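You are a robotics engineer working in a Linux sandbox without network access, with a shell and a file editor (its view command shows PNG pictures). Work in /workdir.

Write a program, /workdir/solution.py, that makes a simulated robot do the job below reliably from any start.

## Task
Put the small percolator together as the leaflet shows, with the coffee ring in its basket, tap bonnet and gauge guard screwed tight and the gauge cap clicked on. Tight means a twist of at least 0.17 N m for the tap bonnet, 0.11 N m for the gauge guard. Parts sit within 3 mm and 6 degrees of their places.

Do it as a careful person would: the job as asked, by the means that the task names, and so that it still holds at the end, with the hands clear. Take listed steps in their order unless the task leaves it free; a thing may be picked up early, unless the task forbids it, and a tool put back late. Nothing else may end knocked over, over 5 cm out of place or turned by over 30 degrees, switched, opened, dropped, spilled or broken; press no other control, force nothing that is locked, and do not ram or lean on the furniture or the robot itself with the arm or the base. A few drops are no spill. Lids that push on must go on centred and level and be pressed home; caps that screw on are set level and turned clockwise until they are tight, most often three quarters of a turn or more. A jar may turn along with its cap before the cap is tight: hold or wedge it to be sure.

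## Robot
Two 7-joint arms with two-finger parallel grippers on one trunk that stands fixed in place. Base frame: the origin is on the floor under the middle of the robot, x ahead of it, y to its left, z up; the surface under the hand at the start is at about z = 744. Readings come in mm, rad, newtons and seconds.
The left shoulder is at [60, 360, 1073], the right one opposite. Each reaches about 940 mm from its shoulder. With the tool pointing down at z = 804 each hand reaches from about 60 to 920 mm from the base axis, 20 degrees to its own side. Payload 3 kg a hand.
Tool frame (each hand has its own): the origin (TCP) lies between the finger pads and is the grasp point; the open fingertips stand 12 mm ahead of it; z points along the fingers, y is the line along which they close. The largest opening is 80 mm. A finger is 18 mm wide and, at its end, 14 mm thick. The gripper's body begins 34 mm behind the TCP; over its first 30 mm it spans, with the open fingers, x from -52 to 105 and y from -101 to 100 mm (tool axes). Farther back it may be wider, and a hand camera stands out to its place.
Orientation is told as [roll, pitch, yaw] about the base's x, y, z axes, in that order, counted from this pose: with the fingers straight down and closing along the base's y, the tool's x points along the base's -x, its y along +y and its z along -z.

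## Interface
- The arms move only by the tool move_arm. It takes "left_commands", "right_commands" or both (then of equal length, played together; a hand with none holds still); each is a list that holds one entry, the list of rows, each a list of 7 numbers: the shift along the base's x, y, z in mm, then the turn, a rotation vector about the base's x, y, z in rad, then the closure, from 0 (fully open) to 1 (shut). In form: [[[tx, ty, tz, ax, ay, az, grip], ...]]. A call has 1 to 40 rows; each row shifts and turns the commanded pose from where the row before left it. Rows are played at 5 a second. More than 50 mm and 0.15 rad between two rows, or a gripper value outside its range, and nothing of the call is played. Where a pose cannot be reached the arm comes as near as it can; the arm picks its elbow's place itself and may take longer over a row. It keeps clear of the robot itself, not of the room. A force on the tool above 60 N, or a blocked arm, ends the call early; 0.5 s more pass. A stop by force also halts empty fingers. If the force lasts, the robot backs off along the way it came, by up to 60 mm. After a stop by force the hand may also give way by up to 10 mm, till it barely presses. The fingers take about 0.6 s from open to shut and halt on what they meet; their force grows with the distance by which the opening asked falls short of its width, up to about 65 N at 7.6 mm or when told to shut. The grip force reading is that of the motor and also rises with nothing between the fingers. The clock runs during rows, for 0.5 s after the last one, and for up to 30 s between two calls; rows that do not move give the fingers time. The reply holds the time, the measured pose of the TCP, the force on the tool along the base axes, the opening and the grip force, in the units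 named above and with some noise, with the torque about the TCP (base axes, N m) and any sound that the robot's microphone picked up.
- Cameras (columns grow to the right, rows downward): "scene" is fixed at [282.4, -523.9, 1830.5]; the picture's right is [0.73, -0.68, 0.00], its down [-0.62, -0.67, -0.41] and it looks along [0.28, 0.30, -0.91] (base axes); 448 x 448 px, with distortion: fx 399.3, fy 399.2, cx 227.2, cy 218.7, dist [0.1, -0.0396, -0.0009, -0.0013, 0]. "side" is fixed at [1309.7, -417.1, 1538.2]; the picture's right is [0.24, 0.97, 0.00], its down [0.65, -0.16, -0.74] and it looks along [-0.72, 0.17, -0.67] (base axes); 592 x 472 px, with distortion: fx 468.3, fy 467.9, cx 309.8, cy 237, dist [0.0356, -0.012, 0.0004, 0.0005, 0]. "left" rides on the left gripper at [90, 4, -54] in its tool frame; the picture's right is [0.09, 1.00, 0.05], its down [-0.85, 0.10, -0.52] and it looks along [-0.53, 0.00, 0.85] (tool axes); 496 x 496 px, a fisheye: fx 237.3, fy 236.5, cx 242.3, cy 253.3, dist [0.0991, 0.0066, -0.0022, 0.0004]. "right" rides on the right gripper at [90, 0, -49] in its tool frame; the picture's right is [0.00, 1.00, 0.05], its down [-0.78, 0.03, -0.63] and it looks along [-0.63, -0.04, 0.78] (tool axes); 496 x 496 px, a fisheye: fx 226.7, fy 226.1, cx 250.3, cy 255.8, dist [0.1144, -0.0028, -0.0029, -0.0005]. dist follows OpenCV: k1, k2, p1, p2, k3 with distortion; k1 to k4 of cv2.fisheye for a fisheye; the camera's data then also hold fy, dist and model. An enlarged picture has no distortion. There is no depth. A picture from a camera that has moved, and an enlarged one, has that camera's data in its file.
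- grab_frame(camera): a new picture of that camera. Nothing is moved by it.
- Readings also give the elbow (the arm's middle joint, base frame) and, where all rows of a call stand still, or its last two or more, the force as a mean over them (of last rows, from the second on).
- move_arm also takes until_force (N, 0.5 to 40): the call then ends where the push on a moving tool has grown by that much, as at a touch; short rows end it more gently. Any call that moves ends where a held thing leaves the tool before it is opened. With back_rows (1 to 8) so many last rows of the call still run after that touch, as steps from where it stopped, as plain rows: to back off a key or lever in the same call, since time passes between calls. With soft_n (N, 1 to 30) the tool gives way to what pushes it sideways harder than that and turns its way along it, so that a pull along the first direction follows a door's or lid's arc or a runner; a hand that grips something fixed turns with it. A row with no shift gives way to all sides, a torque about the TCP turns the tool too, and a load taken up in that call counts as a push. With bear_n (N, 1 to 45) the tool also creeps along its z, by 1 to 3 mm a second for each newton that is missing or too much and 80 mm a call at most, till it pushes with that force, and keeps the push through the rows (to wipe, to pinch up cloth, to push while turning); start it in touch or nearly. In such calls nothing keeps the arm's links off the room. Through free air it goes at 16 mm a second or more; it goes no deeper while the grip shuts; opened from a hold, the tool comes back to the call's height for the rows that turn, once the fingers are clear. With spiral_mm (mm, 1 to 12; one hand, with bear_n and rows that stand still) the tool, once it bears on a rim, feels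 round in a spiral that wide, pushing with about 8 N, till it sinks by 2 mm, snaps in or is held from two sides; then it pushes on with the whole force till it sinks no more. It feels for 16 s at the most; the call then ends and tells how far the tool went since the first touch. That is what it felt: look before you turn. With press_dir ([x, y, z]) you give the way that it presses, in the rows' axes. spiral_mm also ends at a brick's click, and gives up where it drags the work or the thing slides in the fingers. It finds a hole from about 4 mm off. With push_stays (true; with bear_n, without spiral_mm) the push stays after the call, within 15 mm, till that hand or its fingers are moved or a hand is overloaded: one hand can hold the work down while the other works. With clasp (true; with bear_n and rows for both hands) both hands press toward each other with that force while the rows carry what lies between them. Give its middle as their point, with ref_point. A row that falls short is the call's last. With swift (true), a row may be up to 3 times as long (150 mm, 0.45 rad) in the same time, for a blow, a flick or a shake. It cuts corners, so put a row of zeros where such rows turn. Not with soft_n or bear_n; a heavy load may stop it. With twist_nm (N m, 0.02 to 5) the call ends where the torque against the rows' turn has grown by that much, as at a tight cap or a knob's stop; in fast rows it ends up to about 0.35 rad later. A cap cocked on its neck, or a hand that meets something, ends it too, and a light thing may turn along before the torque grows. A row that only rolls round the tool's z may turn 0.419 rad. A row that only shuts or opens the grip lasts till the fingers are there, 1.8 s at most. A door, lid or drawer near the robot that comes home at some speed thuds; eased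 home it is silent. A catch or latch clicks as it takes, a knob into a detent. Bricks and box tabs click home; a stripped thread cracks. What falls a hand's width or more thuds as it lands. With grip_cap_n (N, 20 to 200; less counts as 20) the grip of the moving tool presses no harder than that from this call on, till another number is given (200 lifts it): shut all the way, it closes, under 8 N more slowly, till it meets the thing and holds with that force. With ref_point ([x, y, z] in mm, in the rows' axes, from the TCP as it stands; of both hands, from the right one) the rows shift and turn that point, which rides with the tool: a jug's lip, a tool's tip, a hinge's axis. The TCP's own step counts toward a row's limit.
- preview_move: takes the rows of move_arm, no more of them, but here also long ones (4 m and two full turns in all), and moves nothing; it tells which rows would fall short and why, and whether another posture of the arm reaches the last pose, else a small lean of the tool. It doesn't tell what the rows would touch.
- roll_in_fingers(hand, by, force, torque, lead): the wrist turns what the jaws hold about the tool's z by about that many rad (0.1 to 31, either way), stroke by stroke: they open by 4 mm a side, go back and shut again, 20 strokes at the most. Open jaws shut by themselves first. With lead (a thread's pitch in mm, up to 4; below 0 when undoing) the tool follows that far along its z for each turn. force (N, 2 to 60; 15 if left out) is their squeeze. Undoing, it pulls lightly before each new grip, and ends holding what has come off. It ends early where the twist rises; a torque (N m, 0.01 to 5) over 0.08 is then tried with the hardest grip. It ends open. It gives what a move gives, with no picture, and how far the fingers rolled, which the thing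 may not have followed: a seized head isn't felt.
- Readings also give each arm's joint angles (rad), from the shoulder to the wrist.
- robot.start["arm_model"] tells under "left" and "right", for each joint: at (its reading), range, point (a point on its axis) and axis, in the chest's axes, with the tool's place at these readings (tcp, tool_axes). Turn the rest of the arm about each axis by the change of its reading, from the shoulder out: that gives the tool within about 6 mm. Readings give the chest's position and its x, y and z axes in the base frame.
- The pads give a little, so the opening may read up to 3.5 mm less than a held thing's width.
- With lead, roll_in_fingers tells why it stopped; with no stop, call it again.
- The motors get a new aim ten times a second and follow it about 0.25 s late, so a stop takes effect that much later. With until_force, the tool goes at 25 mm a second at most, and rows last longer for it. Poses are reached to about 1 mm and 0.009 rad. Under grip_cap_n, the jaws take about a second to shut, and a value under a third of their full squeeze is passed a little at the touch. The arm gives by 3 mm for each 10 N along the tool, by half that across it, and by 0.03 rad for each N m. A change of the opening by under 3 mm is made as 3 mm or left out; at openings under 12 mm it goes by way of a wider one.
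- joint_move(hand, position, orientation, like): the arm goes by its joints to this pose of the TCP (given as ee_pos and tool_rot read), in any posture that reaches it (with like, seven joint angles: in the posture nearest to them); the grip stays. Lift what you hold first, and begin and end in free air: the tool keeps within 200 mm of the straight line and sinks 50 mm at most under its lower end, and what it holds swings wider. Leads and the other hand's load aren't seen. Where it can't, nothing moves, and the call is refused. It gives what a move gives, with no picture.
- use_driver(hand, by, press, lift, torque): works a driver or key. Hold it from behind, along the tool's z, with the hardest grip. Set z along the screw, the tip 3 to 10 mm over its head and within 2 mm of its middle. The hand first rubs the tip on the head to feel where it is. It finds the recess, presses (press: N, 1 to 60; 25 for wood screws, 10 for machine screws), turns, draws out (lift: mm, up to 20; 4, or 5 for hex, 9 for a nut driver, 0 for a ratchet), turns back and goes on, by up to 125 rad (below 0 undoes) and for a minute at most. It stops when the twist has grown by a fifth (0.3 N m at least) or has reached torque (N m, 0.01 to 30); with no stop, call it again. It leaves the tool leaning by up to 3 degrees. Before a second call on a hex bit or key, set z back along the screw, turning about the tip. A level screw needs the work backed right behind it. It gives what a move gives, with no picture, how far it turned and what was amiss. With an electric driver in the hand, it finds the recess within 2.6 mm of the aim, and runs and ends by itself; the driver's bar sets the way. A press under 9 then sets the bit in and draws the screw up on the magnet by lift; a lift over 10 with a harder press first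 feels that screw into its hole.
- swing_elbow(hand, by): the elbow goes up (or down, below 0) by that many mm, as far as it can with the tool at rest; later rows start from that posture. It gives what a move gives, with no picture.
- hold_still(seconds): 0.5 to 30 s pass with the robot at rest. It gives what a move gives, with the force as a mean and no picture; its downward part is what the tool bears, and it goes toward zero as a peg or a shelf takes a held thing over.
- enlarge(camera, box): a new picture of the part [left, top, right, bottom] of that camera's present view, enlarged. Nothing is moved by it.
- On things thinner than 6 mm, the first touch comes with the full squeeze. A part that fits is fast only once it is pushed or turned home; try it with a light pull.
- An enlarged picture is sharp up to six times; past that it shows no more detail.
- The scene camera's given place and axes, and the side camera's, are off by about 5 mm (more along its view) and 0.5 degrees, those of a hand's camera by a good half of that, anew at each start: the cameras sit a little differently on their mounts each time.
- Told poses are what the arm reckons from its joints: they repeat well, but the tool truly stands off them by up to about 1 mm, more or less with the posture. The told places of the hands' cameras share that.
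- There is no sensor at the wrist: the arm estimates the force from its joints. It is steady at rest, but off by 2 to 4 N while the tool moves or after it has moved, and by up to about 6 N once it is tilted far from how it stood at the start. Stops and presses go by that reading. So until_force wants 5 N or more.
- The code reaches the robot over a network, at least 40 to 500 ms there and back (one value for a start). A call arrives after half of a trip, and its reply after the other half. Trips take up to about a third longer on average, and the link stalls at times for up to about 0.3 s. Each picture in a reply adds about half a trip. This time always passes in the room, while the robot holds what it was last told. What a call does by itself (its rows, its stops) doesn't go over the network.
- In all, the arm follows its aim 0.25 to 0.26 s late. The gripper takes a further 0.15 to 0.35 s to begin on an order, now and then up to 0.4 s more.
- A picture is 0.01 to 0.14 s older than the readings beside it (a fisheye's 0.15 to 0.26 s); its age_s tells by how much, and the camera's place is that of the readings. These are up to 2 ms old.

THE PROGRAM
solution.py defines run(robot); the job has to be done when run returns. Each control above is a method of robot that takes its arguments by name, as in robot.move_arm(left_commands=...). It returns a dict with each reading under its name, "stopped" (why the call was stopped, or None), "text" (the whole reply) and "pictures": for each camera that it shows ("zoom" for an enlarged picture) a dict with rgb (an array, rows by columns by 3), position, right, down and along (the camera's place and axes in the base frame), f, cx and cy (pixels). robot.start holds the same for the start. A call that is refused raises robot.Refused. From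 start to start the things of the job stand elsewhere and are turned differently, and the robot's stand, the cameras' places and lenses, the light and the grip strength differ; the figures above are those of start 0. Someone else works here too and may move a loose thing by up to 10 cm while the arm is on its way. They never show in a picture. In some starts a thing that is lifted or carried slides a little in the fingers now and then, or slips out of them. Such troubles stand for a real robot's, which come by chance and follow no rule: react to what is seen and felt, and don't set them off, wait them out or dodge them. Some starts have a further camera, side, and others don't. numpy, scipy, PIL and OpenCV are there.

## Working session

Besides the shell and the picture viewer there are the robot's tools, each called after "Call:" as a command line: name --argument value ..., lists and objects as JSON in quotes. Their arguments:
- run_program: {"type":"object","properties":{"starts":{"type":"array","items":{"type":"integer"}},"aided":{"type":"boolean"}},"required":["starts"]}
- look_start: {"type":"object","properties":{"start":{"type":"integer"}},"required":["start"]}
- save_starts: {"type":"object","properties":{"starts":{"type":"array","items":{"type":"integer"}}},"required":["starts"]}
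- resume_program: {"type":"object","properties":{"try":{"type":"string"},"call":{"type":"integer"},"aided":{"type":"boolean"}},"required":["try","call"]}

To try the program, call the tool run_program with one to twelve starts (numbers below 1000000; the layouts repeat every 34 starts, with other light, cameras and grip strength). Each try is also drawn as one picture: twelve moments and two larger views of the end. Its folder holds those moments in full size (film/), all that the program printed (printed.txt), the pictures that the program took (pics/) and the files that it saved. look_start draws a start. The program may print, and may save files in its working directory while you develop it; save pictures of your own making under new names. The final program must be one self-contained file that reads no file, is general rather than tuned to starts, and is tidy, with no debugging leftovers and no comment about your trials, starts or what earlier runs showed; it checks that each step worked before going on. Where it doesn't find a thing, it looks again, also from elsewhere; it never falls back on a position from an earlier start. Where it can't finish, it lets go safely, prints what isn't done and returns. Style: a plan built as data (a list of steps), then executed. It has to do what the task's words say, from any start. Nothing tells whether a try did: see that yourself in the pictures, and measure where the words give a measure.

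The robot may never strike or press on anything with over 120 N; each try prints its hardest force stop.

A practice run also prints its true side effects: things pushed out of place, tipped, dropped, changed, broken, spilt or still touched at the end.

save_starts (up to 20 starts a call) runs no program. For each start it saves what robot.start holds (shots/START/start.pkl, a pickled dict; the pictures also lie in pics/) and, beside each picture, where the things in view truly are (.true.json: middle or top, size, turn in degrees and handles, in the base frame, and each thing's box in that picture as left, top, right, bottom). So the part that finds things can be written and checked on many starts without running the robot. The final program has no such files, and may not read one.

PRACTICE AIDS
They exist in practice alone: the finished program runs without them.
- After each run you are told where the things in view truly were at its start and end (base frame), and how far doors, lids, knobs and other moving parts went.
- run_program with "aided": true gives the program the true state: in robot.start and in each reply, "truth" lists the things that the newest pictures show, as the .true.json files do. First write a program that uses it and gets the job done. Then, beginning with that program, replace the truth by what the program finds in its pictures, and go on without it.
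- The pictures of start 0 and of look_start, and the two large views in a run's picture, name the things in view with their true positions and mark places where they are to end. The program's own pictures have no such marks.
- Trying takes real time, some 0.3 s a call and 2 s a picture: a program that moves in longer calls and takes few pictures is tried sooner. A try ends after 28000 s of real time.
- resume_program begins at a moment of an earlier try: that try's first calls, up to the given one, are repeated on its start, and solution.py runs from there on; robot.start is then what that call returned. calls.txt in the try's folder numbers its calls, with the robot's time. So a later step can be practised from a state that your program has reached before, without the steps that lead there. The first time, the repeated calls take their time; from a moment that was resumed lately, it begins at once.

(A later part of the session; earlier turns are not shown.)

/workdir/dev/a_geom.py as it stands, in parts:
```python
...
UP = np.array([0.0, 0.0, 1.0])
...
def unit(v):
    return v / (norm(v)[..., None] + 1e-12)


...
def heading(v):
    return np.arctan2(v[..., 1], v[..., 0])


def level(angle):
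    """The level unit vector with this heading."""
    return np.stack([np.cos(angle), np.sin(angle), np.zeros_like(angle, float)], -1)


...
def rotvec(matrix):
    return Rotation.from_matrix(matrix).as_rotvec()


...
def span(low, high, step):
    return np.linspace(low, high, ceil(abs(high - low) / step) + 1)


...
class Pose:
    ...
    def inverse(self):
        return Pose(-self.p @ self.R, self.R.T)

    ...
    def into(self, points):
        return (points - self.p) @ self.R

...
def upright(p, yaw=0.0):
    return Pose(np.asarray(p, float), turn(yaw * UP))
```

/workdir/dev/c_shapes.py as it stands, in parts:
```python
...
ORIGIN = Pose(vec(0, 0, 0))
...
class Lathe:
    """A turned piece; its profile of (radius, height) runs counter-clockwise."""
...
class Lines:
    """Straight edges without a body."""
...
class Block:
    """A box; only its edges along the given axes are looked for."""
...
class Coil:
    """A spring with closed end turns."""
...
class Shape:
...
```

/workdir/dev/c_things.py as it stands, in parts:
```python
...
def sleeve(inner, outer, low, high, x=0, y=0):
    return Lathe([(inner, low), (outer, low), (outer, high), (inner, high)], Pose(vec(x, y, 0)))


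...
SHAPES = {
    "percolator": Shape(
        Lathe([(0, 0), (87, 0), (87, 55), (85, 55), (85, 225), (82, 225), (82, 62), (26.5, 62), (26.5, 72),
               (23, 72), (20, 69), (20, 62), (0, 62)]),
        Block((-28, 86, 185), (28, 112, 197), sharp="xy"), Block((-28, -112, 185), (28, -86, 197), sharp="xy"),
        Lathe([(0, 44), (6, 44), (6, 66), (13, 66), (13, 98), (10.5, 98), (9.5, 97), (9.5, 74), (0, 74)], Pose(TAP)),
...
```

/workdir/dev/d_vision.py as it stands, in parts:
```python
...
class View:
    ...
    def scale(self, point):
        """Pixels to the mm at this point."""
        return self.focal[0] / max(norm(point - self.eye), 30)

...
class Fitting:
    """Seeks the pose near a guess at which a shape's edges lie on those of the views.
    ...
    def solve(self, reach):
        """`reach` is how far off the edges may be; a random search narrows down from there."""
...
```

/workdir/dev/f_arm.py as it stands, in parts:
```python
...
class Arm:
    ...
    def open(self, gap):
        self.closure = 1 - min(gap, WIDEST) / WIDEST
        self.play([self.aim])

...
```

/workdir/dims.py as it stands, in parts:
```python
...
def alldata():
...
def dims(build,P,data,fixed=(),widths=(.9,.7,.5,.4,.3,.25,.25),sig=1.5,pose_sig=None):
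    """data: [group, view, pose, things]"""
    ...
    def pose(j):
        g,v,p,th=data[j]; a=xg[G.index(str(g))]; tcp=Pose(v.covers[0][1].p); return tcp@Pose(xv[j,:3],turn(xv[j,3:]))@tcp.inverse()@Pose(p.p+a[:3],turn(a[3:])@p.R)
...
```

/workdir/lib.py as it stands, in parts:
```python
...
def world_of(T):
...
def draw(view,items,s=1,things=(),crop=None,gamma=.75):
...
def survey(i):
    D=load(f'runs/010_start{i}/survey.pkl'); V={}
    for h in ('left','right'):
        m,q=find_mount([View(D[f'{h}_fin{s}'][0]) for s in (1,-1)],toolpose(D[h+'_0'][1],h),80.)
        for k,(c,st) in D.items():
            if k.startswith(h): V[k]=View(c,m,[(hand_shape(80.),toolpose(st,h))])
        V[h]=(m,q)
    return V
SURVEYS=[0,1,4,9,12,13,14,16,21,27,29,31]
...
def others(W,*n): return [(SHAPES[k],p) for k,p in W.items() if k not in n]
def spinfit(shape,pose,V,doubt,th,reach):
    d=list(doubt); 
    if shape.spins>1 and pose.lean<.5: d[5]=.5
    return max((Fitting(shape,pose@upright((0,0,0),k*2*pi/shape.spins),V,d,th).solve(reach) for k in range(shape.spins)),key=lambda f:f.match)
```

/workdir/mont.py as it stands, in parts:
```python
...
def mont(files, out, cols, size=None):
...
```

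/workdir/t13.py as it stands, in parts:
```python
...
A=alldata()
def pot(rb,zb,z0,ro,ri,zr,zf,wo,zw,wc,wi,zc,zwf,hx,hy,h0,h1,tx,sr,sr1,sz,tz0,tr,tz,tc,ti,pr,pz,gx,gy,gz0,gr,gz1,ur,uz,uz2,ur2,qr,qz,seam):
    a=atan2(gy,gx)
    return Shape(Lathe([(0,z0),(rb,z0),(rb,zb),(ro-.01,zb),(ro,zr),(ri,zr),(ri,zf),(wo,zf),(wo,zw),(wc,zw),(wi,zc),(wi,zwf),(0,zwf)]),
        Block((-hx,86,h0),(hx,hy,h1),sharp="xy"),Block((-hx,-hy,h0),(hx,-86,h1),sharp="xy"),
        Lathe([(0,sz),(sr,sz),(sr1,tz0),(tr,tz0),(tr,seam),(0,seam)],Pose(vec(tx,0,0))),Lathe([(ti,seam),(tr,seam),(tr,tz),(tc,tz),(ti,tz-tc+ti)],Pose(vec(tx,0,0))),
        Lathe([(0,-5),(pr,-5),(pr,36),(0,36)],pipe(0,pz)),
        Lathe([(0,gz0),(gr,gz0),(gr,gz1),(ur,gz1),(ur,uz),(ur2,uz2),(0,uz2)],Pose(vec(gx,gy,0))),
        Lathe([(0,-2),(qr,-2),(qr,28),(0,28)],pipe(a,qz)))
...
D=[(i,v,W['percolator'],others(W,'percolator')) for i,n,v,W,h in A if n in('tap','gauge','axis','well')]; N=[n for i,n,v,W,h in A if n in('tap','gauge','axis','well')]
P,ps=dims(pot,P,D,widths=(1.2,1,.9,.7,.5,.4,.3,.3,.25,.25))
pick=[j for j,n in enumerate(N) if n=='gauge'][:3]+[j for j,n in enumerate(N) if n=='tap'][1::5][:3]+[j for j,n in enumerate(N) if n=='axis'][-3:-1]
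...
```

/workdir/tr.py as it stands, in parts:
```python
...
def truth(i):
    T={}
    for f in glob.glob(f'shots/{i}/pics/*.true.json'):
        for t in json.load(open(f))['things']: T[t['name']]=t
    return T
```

View /workdir/v/m.png

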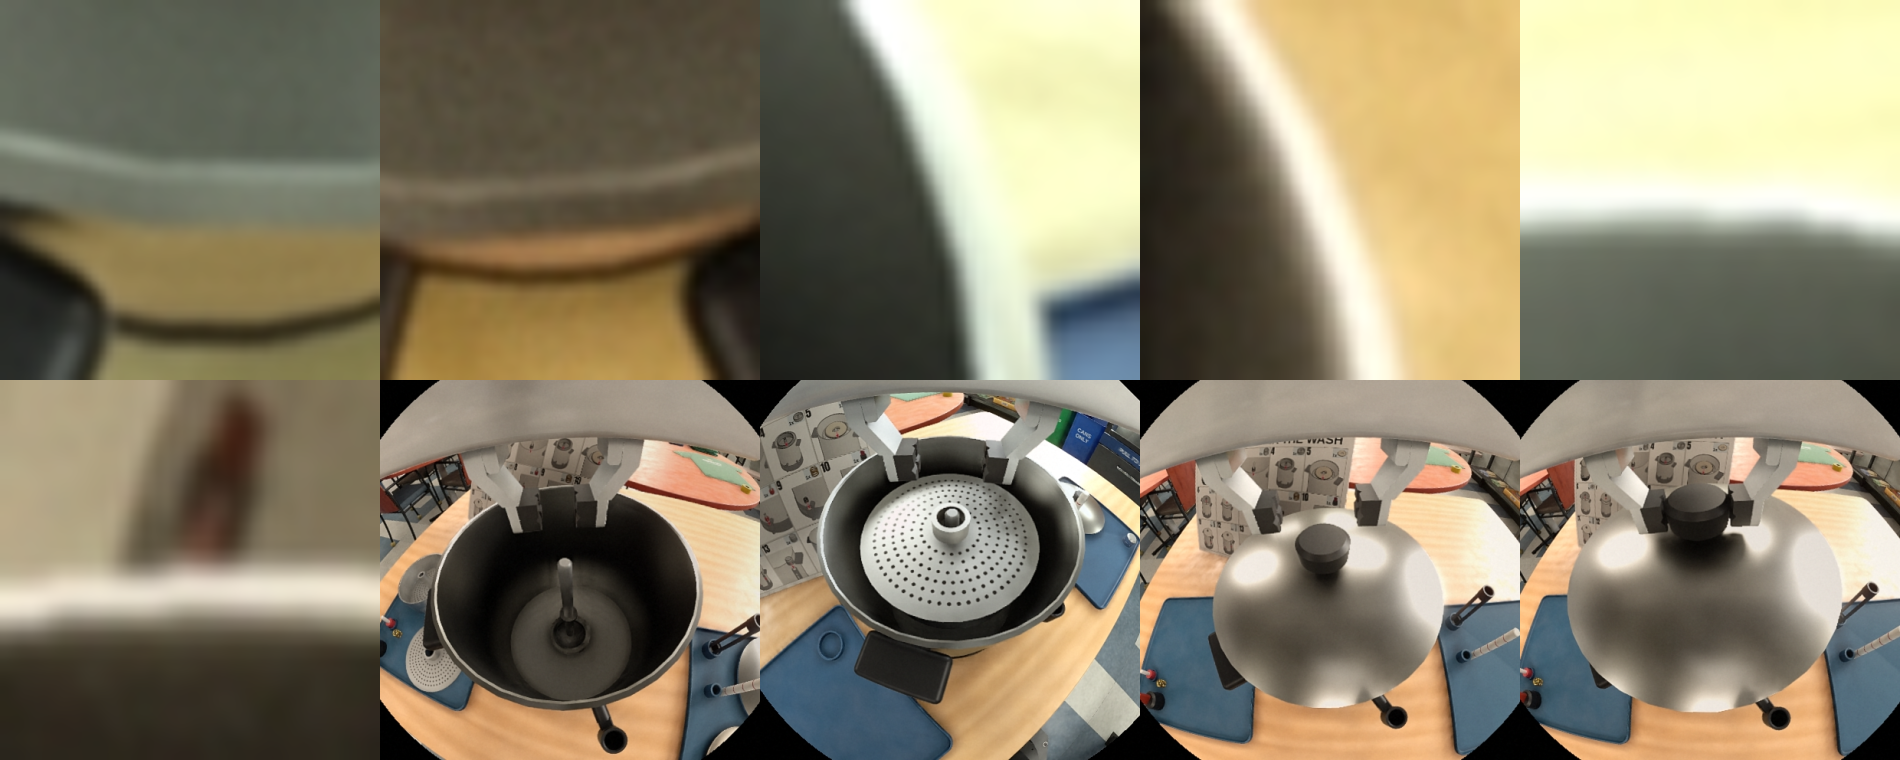

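```bash
cd /workdir && python - <<'E'
s=open('t13.py').read()
s=s.replace("def pot(rb,","def pot(zi,rb,").replace("(ri,zr),(ri,zf)","(ri,zi),(ri,zf)")
a=s.index('P=dict('); b=s.index('\n',a)
s=s[:a]+"P=dict(zi=222.5,rb=86.4,zb=55.6,z0=4.5,ro=85.3,ri=83,zr=224.5,zf=59,wo=26,zw=72,wc=22.7,wi=19.7,zc=66,zwf=60,hx=25,hy=112,h0=187,h1=195,tx=130.8,sr=5.7,sr1=7.4,sz=45.4,tz0=67.4,tr=12.8,tz=97.4,tc=10.9,ti=9.4,pr=6.8,pz=78,gx=77.1,gy=90.9,gz0=62.5,gr=11.85,gz1=81,ur=7.5,uz=88.1,uz2=88.6,ur2=7.2,qr=5.4,qz=70,seam=73.5)"+s[b:]
s=s.replace("P,ps=dims(","""for i in SURVEYS[:8]:
    V=survey(i); W=world_of(truth(i))
    for k in ('left_0','right_0'): D.append((f's{i}',V[k],W['percolator'],others(W,'percolator'))); N.append('far')
P,ps=dims(""")
open('t13.py','w').write(s)
E
export OMP_NUM_THREADS=1 OPENBLAS_NUM_THREADS=1
cat > t14.py <<'E'
from dims import *
A=alldata()
B={
'pump stem':(lambda rb,zb,rc,zc,r,c0,c1,cr,h,zt,rt:Shape(Lathe([(0,0),(rb,0),(rb,zb),(r,zc),(r,c0),(cr,c0),(cr,c1),(r,c1),(r,zt),(rt,h),(0,h)])),dict(rb=19,zb=3,rc=5,zc=12,r=5,c0=69,c1=72,cr=9,h=150,zt=148.5,rt=3.5),('h','rc')),
'basket':(lambda ro,h,ri,zf,tr,th,ti,rb:Shape(Lathe([(ti,0),(rb,0),(ro,h),(ri,h),(ri,zf),(tr,zf),(tr,th),(ti,th)])),dict(ro=66,rb=66,h=42,ri=63.5,zf=2,tr=9,th=49,ti=5.5),()),
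'coffee ring':(lambda ro,ri,h,e,f:Shape(Lathe([((ro+ri)/2+(ro-ri)/2*np.sign(cos(a))*abs(cos(a))**(e/10 if cos(a)>0 else f/10),h/2+h/2*sin(a)) for a in np.arange(14)*pi/7])),dict(ro=50,ri=17,h=18,e=8,f=8),('h',)),
'spreader plate':(lambda ro,zf,tr,th,ti:Shape(Lathe([(ti,0),(ro,0),(ro,zf),(tr,zf),(tr,th),(ti,th)])),dict(ro=68,zf=2,tr=13.5,th=16,ti=10),()),
'lid':(lambda ro,z0,z1,kr,k0,k1,kt,h:Shape(Lathe([(0,0),(81,0),(81,z0),(ro,z0),(ro,z1),(8.5,25),(8.5,k0),(kr,k0),(kr,k1),(kt,h),(0,h)])),dict(ro=88,z0=8,z1=10,kr=16.5,k0=33,k1=44,kt=13.5,h=47),('h',)),
'seat cup':(lambda r0,z0,r,z1,sr,zt,rt,h:Shape(Lathe([(0,0),(r0,0),(r,z0),(r,z1),(sr,z1),(sr,zt),(rt,h),(0,h)])),dict(r0=6,z0=3,r=9,z1=16,sr=4,zt=37,rt=3,h=38),('h',)),
'bonnet':(lambda r0,z0,r,z1,rt,h,a,b,t:Shape(Lathe([(0,21),(13.5,21),(13.5,0),(r0,0),(r0,z0),(r,z0),(r,z1),(rt,h),(0,h)]),Block((-a,-b,h),(a,b,t),sharp='xyz'),spins=6),dict(r0=17.8,z0=8,r=17.1,z1=21,rt=13,h=27,a=10,b=3.5,t=55.5),()),
'gauge guard':(lambda r,h,rc,ri,zc:Shape(Lathe([(ri,0),(r,0),(r,h),(rc,h),(ri,zc)])),dict(r=11,h=125,rc=8.8,ri=7.7,zc=124),()),
'sight tube':(lambda r,h,rt,zt:Shape(Lathe([(0,0),(r,0),(r,zt),(rt,h),(0,h)])),dict(r=6.5,h=127,rt=5.5,zt=126),()),
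'gauge cap':(lambda r,r1,z0,z1,rt,h:Shape(Lathe([(0,18),(11,18),(11,0),(r,0),(r,z0),(r1,z0),(r1,z1),(rt,h),(0,h)])),dict(r=15.1,r1=14.9,z0=7,z1=19.5,rt=12,h=24),('h',)),
'stem spring':(lambda r,h,w,n,e,er:Shape(Coil(r,h,w,n/10,e/10,er),spins=8),dict(r=9.5,h=16,w=.9,n=45,e=6,er=1),('h',)),
'tap spring':(lambda r,h,w,n,e,er:Shape(Coil(r,h,w,n/10,e/10,er),spins=8),dict(r=8,h=14,w=.8,n=45,e=6,er=1),('h',)),
}
o=[]
for n in sys.argv[2:]:
    b,P,fx=B[n]; D=[]; S=b(**P)
    for i,m,v,W,h in A:
        if m==n and W[n].lean<.2:
            p=W[n]
            if S.spins>1:
                f=spinfit(S,p,[v],[.7,.7,.5,1e-4,1e-4,.5],others(W,n),1.5); print('%.2f %d'%(f.match,np.degrees(rotvec(f.pose.R@p.R.T)[2])),end='; '); p=Pose(p.p,f.pose.R); i=(i,len(D))
            D.append((i,v,p,others(W,n)))
    print(n,end=': '); P,ps=dims(b,P,D,fx,pose_sig=lambda p:[.35,.35,.35,1e-4,1e-4,.2])
    o+=[draw(D[j][1],[(b(**P),ps[j])],1.5,D[j][3],15)[::-1,::-1] for j in (0,3,-3,-1)[:int(sys.argv[1])]]
mont(o,'v/m.png',6,(330,330))
E
(python t13.py > v/t13.txt &) ; sleep 45; python t14.py 2 'pump stem' basket 'coffee ring' 'spreader plate' lid 'seat cup' bonnet 'gauge guard' 'sight tube' 'gauge cap' 'stem spring' 'tap spring'; cat v/t13.txt
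```

```text
pump stem: 9 views, match 0.63 rb=19.72(0.0) zb=1.22(0.2) zc=7.20(0.2) r=5.00(0.0) c0=68.88(0.2) c1=71.23(0.2) cr=9.02(0.0) zt=148.78(0.1) rt=3.45(0.1) | shifts [ 0.31 -0.47 -0.58] [0.56 0.32 0.27]
basket: 10 views, match 0.71 ro=66.10(0.1) rb=65.92(0.1) h=41.34(0.2) ri=63.21(0.1) zf=0.54(0.2) tr=8.95(0.0) th=47.51(0.2) ti=5.41(0.1) | shifts [-0.01 -0.17  0.3 ] [0.33 0.22 0.16]
coffee ring: 10 views, match 0.51 ro=51.45(0.1) ri=15.40(0.0) e=7.90(0.1) f=14.92(0.3) | shifts [ 0.79 -0.18  0.08] [1.04 0.25 0.83]
spreader plate: 10 views, match 0.80 ro=68.41(0.1) zf=0.27(0.1) tr=13.48(0.0) th=14.21(0.1) ti=9.80(0.0) | shifts [-0.21 -0.28  0.82] [0.37 0.37 0.28]
lid: 10 views, match 0.80 ro=87.81(0.1) z0=7.81(0.2) z1=10.71(0.1) kr=16.30(0.1) k0=32.61(0.2) k1=44.50(0.3) kt=14.03(0.1) | shifts [-0.27 -0.15 -0.64] [0.41 0.31 0.21]
seat cup: 13 views, match 0.85 r0=5.11(0.1) z0=4.74(0.1) r=8.96(0.0) z1=16.93(0.1) sr=4.00(0.0) zt=37.63(0.5) rt=4.01(0.0) | shifts [-0.25  0.19 -0.93] [0.36 0.4  0.17]
0.50 -2; 0.52 -5; 0.51 179; 0.52 1; 0.50 175; 0.46 -3; 0.45 -167; 0.42 12; 0.47 169; bonnet: 9 views, match 0.60 r0=17.61(0.0) z0=9.24(0.1) r=16.96(0.0) z1=24.80(0.1) rt=12.97(0.0) h=28.91(0.1) a=9.46(0.0) b=3.72(0.0) t=54.80(0.1) | shifts [-0.32  0.29 -0.34] [0.23 0.47 0.22]
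gauge guard: 13 views, match 0.66 r=10.79(0.0) h=124.68(0.2) rc=8.71(0.0) ri=7.95(0.0) zc=123.62(0.2) | shifts [-0.51  0.18 -0.36] [0.33 0.49 0.37]
sight tube: 11 views, match 0.78 r=6.56(0.0) h=120.14(0.2) rt=6.26(0.1) zt=125.67(0.2) | shifts [-0.27 -0.37 -0.28] [0.22 0.29 0.34]
gauge cap: 9 views, match 0.91 r=14.74(0.0) r1=14.77(0.0) z0=8.36(0.1) z1=19.91(0.1) rt=11.97(0.0) | shifts [ 0.02 -0.05 -0.31] [0.34 0.27 0.16]
0.50 154; 0.65 -28; 0.56 -82; 0.66 153; 0.52 -179; 0.62 0; 0.58 131; stem spring: 7 views, match 0.35 r=8.75(0.0) w=0.52(0.0) n=46.22(0.2) e=7.49(0.4) er=1.65(0.1) | shifts [ 0.09  0.05 -0.01] [0.14 0.14 0.2 ]
0.58 -39; 0.79 125; 0.53 150; 0.75 -6; 0.53 144; 0.72 128; 0.47 123; 0.68 24; 0.48 139; 0.45 -8; 0.48 153; tap spring: 11 views, match 0.40 r=7.23(0.0) w=0.34(0.0) n=47.91(0.2) e=7.44(0.3) er=1.40(0.1) | shifts [-0.06 -0.04  0.1 ] [0.29 0.16 0.17]
71 views, match 0.53 zi=223.85(0.1) rb=86.02(0.0) zb=55.66(0.1) z0=5.18(0.1) ro=85.06(0.0) ri=82.90(0.0) zr=222.37(0.1) zf=58.38(0.2) wo=24.04(0.0) zw=77.96(0.2) wc=22.10(0.0) wi=19.82(0.0) zc=66.00(0.4) zwf=64.06(0.2) hx=25.09(0.1) hy=111.82(0.1) h0=188.41(0.2) h1=194.77(0.1) tx=130.43(0.1) sr=5.69(0.0) sr1=7.39(0.1) sz=45.59(0.1) tz0=67.47(0.1) tr=12.76(0.0) tz=97.38(0.1) tc=10.67(0.0) ti=9.44(0.0) pr=7.00(0.0) pz=78.44(0.1) gx=76.57(0.1) gy=90.89(0.0) gz0=62.86(0.1) gr=11.77(0.0) gz1=81.00(0.1) ur=7.39(0.0) uz=88.11(0.1) uz2=88.22(0.1) ur2=7.60(0.0) qr=5.32(0.0) qz=69.58(0.1) seam=73.51(0.1) | shifts [-0.41 -0.23  0.04] [0.52 0.57 0.76]
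```

View /workdir/v/m.png

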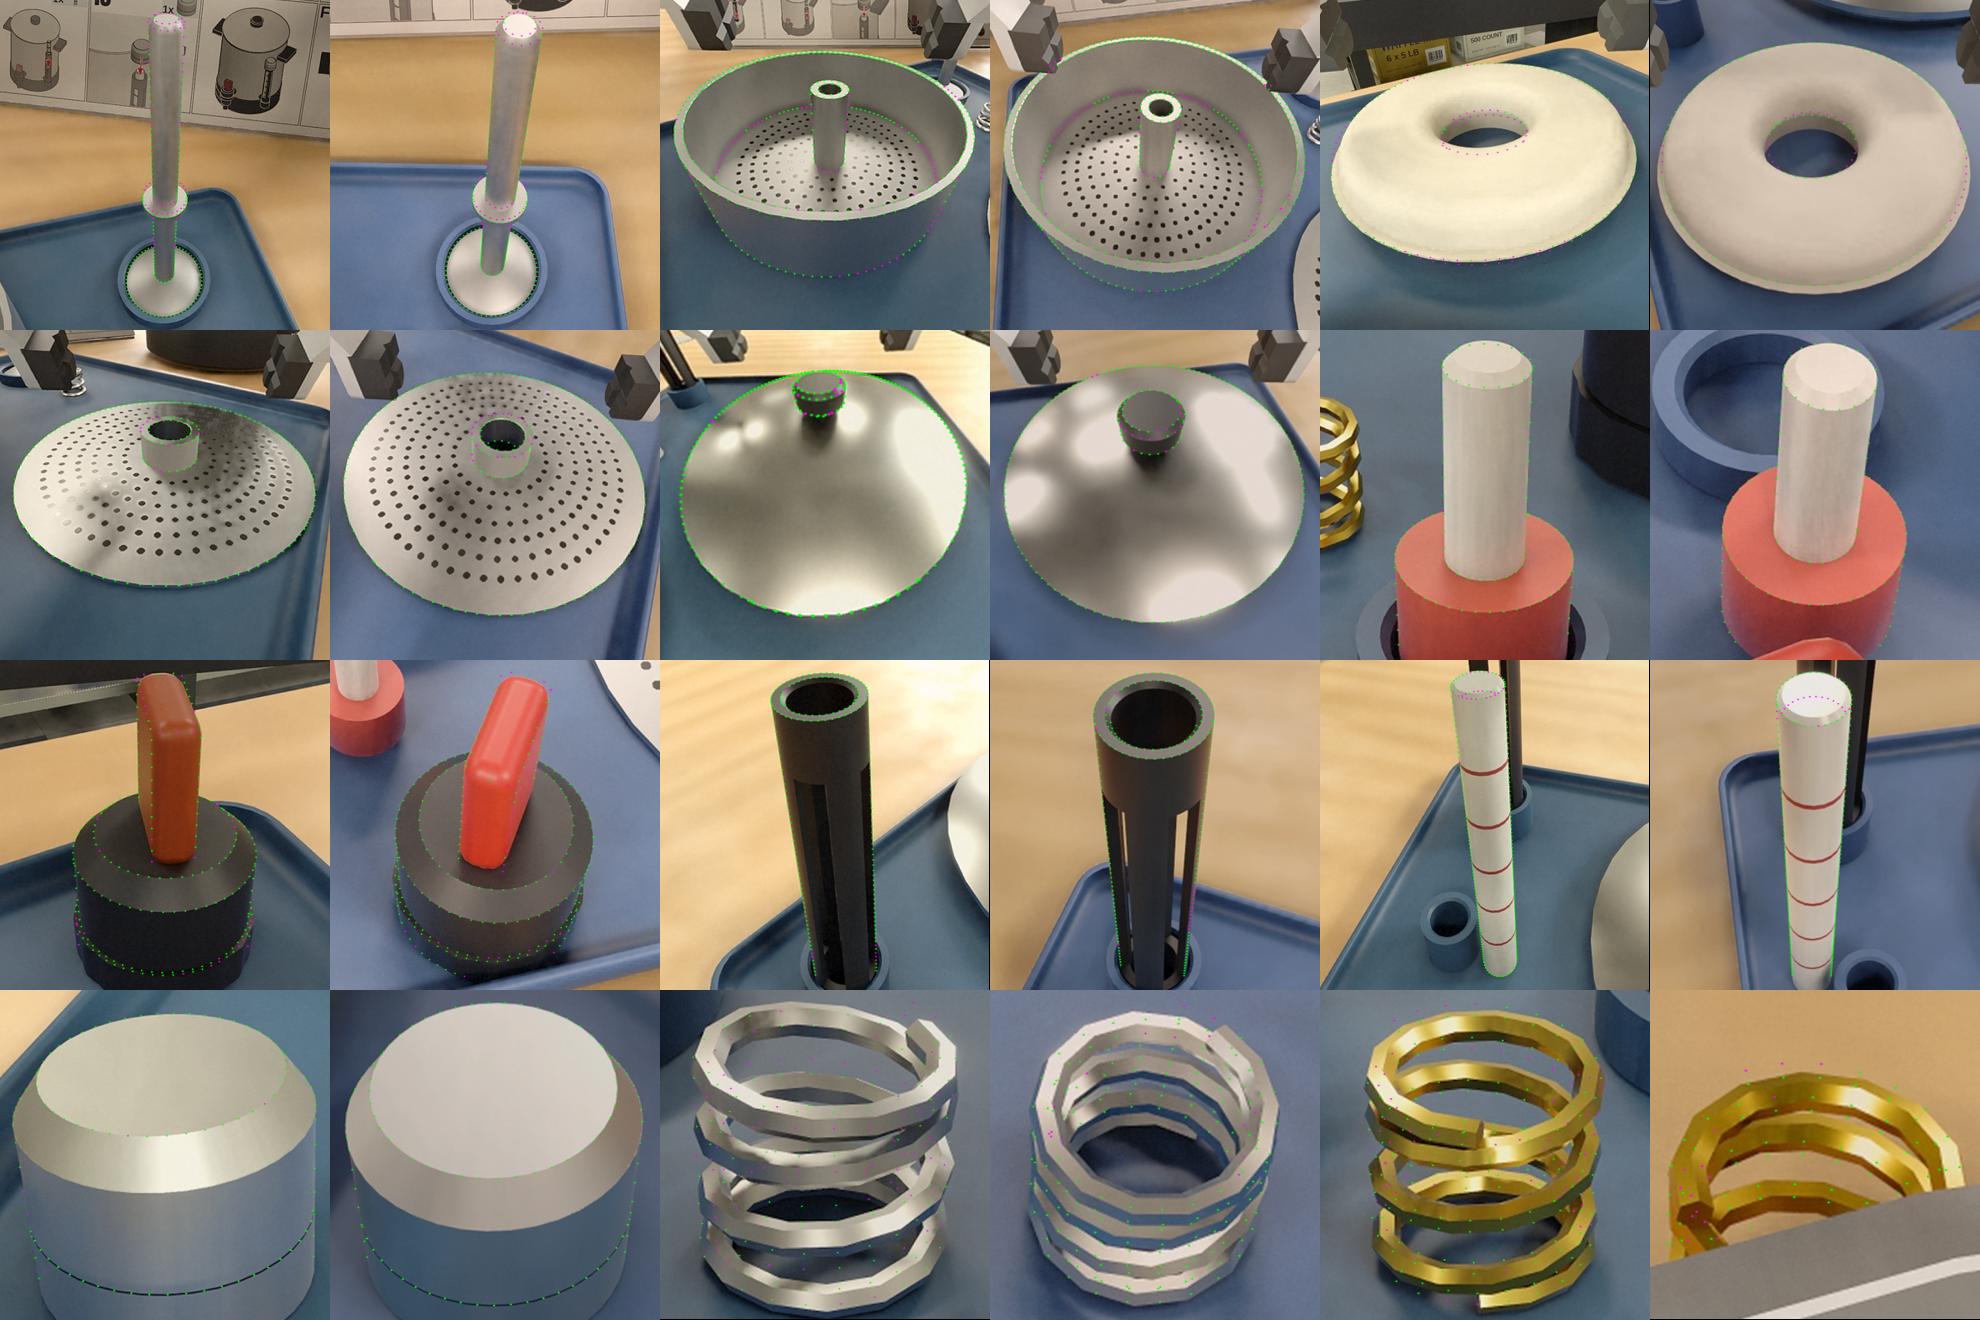

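```bash
cd /workdir && export OMP_NUM_THREADS=1 OPENBLAS_NUM_THREADS=1 && python - <<'E'
s=open('t14.py').read()
s=s.replace("w=.9,n=45,e=6,er=1),('h',)","w=.9,n=40,e=10,er=2),('n','e')").replace("w=.8,n=45,e=6,er=1),('h',)","w=.8,n=40,e=10,er=1.8),('n','e')")
a=s.index("'coffee ring':"); b=s.index('\n',a)
s=s[:a]+"'coffee ring':(lambda rf,zf,ro,r1,z1,r2,r3,r4,z4,ri,h:Shape(Lathe([(r4,h-z4),(r3,0),(r2,0),(r1,h-z1),(ro,zf-.5),(rf,zf),(ro,zf+.5),(r1,z1),(r2,h),(r3,h),(r4,z4),(ri,h/2)])),dict(rf=51,zf=9,ro=49,r1=46,z1=15,r2=39,r3=26,r4=19,z4=15,ri=16,h=18),('h',)),"+s[b:]
s=s.replace("dict(r=6.5,h=127,rt=5.5,zt=126),()","dict(r=6.5,h=127,rt=5.5,zt=125.5),('h',)").replace("zt=37,rt=3,h=38),('h',)","zt=37,rt=3.2,h=38),('h','rt')")
s=s.replace("            p=W[n]\n","""            p=W[n]
            if 'spring' in n:
                k=4/v.scale(p.p)
                if k<1: v.rgb=cv2.resize(v.rgb,None,fx=k,fy=k,interpolation=cv2.INTER_AREA); v.focal*=k; v.centre=(v.centre+.5)*k-.5; v.size=np.array(v.rgb.shape[1::-1])
""").replace("1.5,D[j][3],15","4 if 'spring' in n else 1,D[j][3],8")
open('t14.py','w').write(s)
E
cat > t15.py <<'E'
from dims import *
A=alldata(); o=[]
def tr(a,b,h,c,x1,y1,i1,o1,h1,x2,y2,i2,o2,h2):
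    L=[Lines([((a,-120,h),(a,120,h))],6,upright((0,0,0),k*pi/2)) for k in range(4)]
    return Shape(*L,sleeve(i1,o1,4,h1,x1,y1),sleeve(i2,o2,4,h2,x2,y2))
SV={i:survey(i) for i in SURVEYS}
for n,P in (('basket tray',dict(x1=90,y1=-85,i1=22,o1=25,h1=12,x2=-50,y2=100,i2=10,o2=13,h2=12)),('lid tray',dict(x1=100,y1=100,i1=12,o1=15,h1=24,x2=30,y2=100,i2=7.5,o2=10.5,h2=24))):
    D=[(i,v,W[n],others(W,n)) for i,m,v,W,h in A if m==n]
    for i,V in SV.items():
        W=world_of(truth(i))
        if n in W: D+=[(f's{i}',V[k],W[n],others(W,n)) for k in (('left_1','left_1_10') if n[0]=='b' else ('right_1','right_1_00'))]
    P,ps=dims(tr,dict(a=140,b=0,h=10,c=0,**P),D,('b','c'),widths=(1.5,1.2,1,.7,.5,.4,.3))
    o+=[draw(D[j][1],[(tr(**P),ps[j])],1,D[j][3])[::-1,::-1] for j in (0,1,-1)]
for i,V in SV.items():
    W=world_of(truth(i))
    if 'leaflet' in W:
        vs=[V[k] for k in V if k[:5]=='left_' and 'fin' not in k]
        f=max((Fitting(SHAPES['leaflet'],W['leaflet'],vs,[15,15,3,.05,.05,.03],others(W,'leaflet'),W['leaflet']).solve(r) for r in (8,15,25,25)),key=lambda f:f.match)
        d=W['leaflet'].inverse()@f.pose; print(i,f.match,d.p,np.degrees(rotvec(d.R)))
        if len(o)<8: o+=[draw(V[k],[(SHAPES['leaflet'],f.pose)],1,others(W,'leaflet'))[::-1,::-1] for k in ('left_1','left_1_11')]
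mont(o,'v/m2.png',4,(420,420))
E
(python t15.py > v/t15.txt 2>&1 &) ; python t14.py 2 'coffee ring' 'stem spring' 'tap spring' 'sight tube' 'seat cup'; sleep 12; cat v/t15.txt; python - <<'E'
import cv2,numpy as np
a=cv2.imread('/workdir/v/m.png')[:330]; b=cv2.imread('/workdir/v/m2.png'); cv2.imwrite('/workdir/v/m.png',np.vstack([cv2.resize(a,(1680,280)),b]))
E
```

```text
coffee ring: 10 views, match 0.49 rf=52.61(0.1) zf=7.48(0.0) ro=51.09(0.1) r1=47.57(0.1) z1=14.70(0.1) r2=40.84(0.2) r3=26.00(1.5) r4=20.20(0.2) z4=15.66(0.2) ri=15.12(0.0) | shifts [0.43 0.12 0.79] [0.49 0.26 0.35]
0.40 38; 0.54 -148; 0.43 22; 0.65 -174; 0.37 82; 0.55 98; 0.60 -7; stem spring: 7 views, match 0.48 r=8.75(0.0) h=13.87(0.1) w=0.42(0.0) er=0.92(0.1) | shifts [-0.06 -0.18  0.48] [0.31 0.16 0.28]
0.46 48; 0.55 -136; 0.40 108; 0.60 77; 0.38 97; 0.37 -48; 0.35 5; 0.45 -139; 0.51 37; 0.47 36; 0.48 87; tap spring: 11 views, match 0.42 r=7.17(0.0) h=12.68(0.1) w=0.24(0.0) er=1.53(0.0) | shifts [-0.12 -0.17  0.39] [0.24 0.24 0.19]
sight tube: 11 views, match 0.77 r=6.56(0.0) rt=5.86(0.0) zt=125.60(0.1) | shifts [-0.21 -0.46 -0.74] [0.28 0.29 0.36]
seat cup: 13 views, match 0.84 r0=5.98(0.1) z0=3.72(0.1) r=9.00(0.0) z1=15.96(0.1) sr=4.01(0.0) zt=36.99(0.0) | shifts [-0.19  0.12 -0.34] [0.26 0.32 0.19]
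28 views, match 0.62 a=138.35(0.1) h=10.50(0.1) x1=91.50(0.1) y1=-85.47(0.1) i1=20.31(0.0) o1=22.39(0.0) h1=6.91(0.1) x2=-49.47(0.1) y2=100.02(0.1) i2=10.49(0.0) o2=10.47(0.0) h2=9.89(0.1) | shifts [-0.45  0.   -0.17] [0.33 0.34 0.45]
21 views, match 0.64 a=138.52(0.1) h=9.29(0.3) x1=96.41(0.2) y1=97.72(0.1) i1=11.51(0.1) o1=11.91(0.1) h1=29.73(0.3) x2=28.55(0.1) y2=97.77(0.1) i2=7.06(0.1) o2=7.92(0.1) h2=25.08(0.2) | shifts [-0.5  -0.05 -0.13] [0.15 0.23 0.38]
13 0.6373981833457947 [0.53 0.36 1.07] [0.13 2.07 0.42]
14 0.5156911611557007 [-0.94 -0.4   2.38] [ 0.09  1.93 -0.45]
16 0.5195557475090027 [1.16 0.4  1.45] [ 0.19  2.03 -0.41]
```

View /workdir/v/m.png

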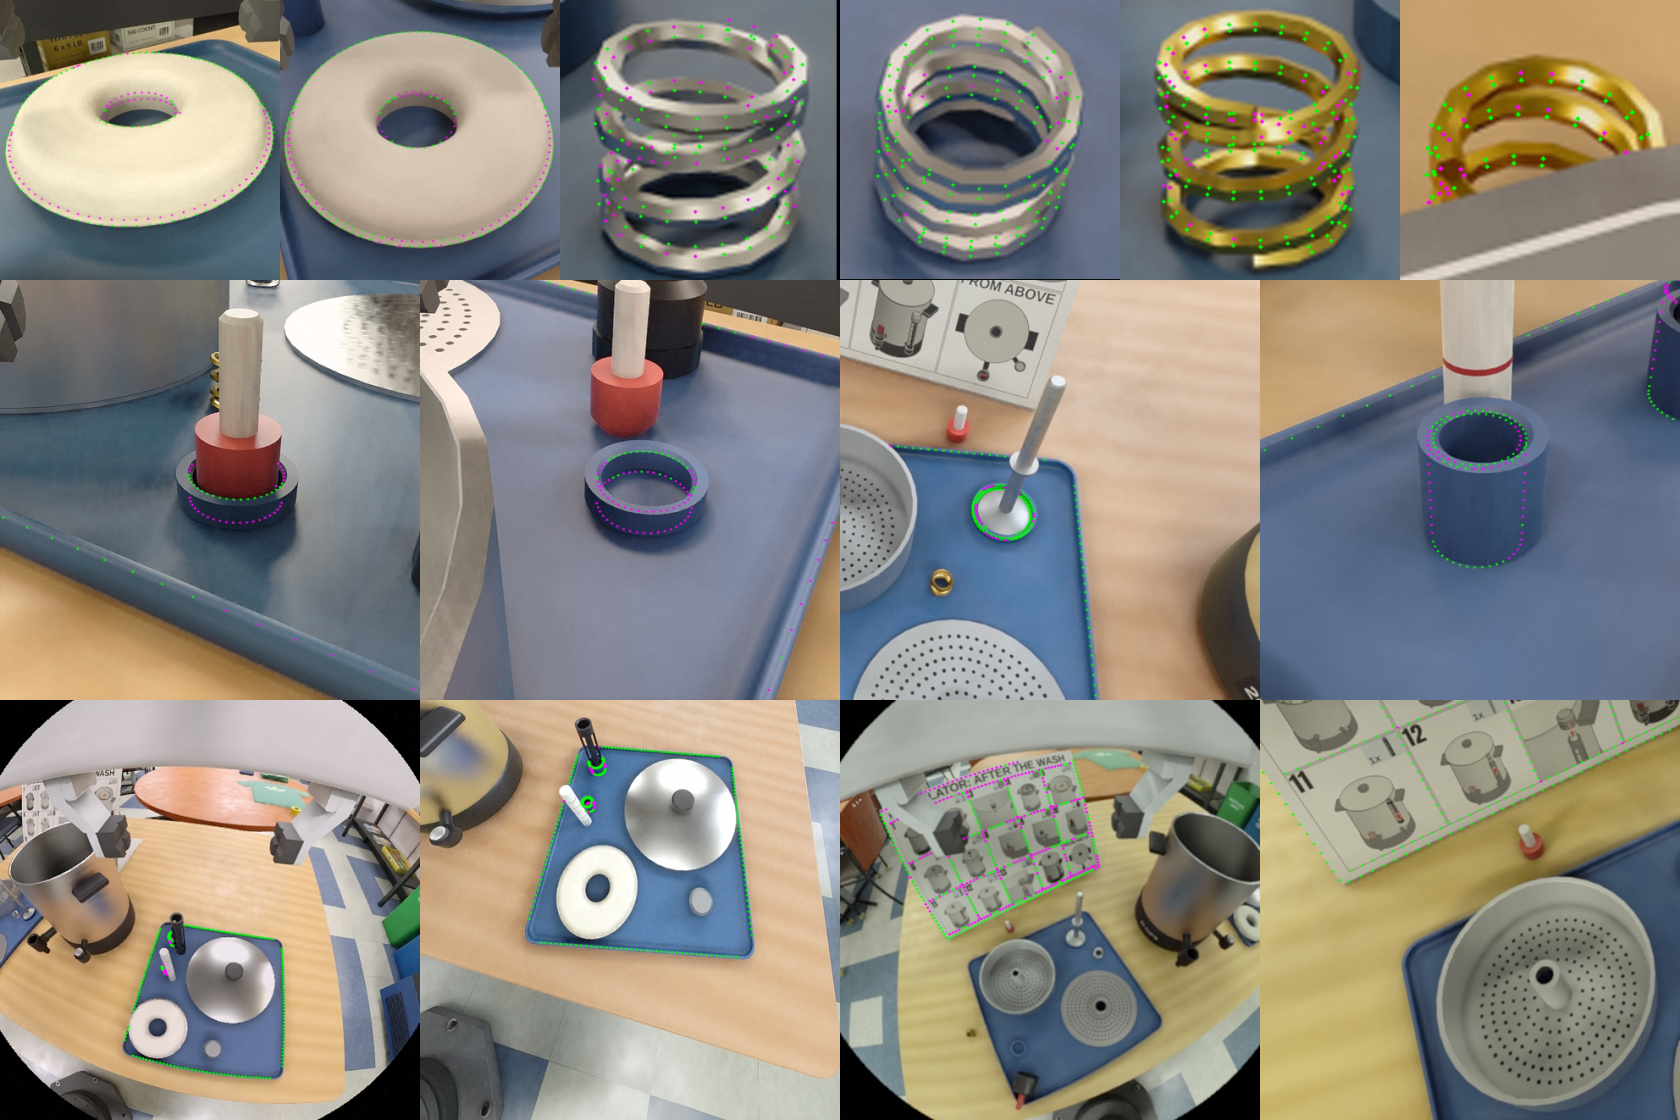

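```bash
cd /workdir && export OMP_NUM_THREADS=1 OPENBLAS_NUM_THREADS=1 && cat > t16.py <<'E'
from dims import *
A=alldata(); o=[]
class C2(Coil):
    def __init__(s,r,h,w,z1,z2,z3,z0):
        s.at,s.wire=ORIGIN,w; sh=span(0,4,1/24); s.core=r*level(2*pi*sh)+np.interp(sh,np.arange(9)/2,[z0,z1,z2,z3,h/2,h-z3,h-z2,h-z1,h-z0])[:,None]*UP; s.tangents=unit(np.gradient(s.core,axis=0))
b=lambda **k:Shape(C2(**k))
for n,P in (('stem spring',dict(r=8.4,h=16,w=.85,z0=.9,z1=1.5,z2=2.8,z3=5.3)),('tap spring',dict(r=7,h=14,w=.8,z0=.9,z1=1.4,z2=2.5,z3=4.7))):
    D=[]
    for i,m,v,W,h in A:
        if m==n:
            p=W[n]; k=6/v.scale(p.p)
            if k<1: v.rgb=cv2.resize(v.rgb,None,fx=k,fy=k,interpolation=cv2.INTER_AREA); v.focal*=k; v.centre=(v.centre+.5)*k-.5; v.size=np.array(v.rgb.shape[1::-1])
            print(int(np.degrees(heading(p.into(v.eye)))),end=' ')
            f=Fitting(b(**P),p,[v],[.7,.7,.4,0,0,0],others(W,n)).solve(1); print('%.2f'%f.match,end='; ')
            D.append((len(D),v,f.pose,others(W,n)))
    P,ps=dims(b,P,D,('w',),widths=(.3,.3,.25,.2,.2,.2))
    o+=[draw(D[j][1],[(b(**P),ps[j])],3,D[j][3],8)[::-1,::-1] for j in (0,2,-1)]
def tr(x1,y1,i1,h1,x2,y2,i2,h2,w): return Shape(sleeve(i1,i1+w,4,h1,x1,y1),sleeve(i2,i2+w,4,h2,x2,y2))
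for n,P in (('basket tray',dict(x1=91,y1=-85,i1=21,h1=12,x2=-50,y2=100,i2=10.2,h2=11)),('lid tray',dict(x1=97,y1=98,i1=12,h1=27,x2=28,y2=98,i2=7.5,h2=26))):
    D=[(i,v,W[n],others(W,n)) for i,m,v,W,h in A if n in W and m in(n,'pump stem','gauge guard','sight tube','seat cup')]
    P,ps=dims(tr,dict(w=3,**P),D,widths=(.7,.6,.5,.5,.4,.3))
mont(o,'v/m.png',6,(280,280))
E
python t16.py
```

```text
-126 0.47; 143 0.59; -45 0.48; -152 0.73; 27 0.52; 145 0.54; -156 0.59; 7 views, match 0.47 r=8.32(0.0) h=15.59(0.5) z0=0.78(0.3) z1=1.00(0.3) z2=2.67(0.3) z3=5.31(0.3) | shifts [ 0.19 -0.2  -0.04] [0.14 0.23 0.19]
2 0.63; -162 0.55; -116 0.42; 63 0.74; -117 0.49; -162 0.47; -156 0.48; -34 0.59; -8 0.58; -10 0.54; -102 0.52; 11 views, match 0.55 r=6.68(0.0) h=13.71(0.4) z0=0.97(0.2) z1=0.51(0.2) z2=2.02(0.2) z3=4.54(0.2) | shifts [-0.08  0.09 -0.03] [0.13 0.21 0.19]
50 views, match 0.65 w=3.19(0.0) x1=89.95(0.3) y1=-84.73(0.3) i1=20.36(0.0) h1=10.58(0.1) x2=-50.50(0.3) y2=100.63(0.2) i2=10.22(0.0) h2=9.84(0.1) | shifts [-0.   -0.01 -0.12] [0.23 0.15 0.22]
47 views, match 0.60 w=3.32(0.0) x1=99.03(0.3) y1=98.86(0.3) i1=12.09(0.0) h1=23.70(0.1) x2=29.37(0.3) y2=99.09(0.2) i2=7.59(0.0) h2=23.78(0.1) | shifts [ 0.03  0.01 -0.02] [0.15 0.24 0.15]
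```

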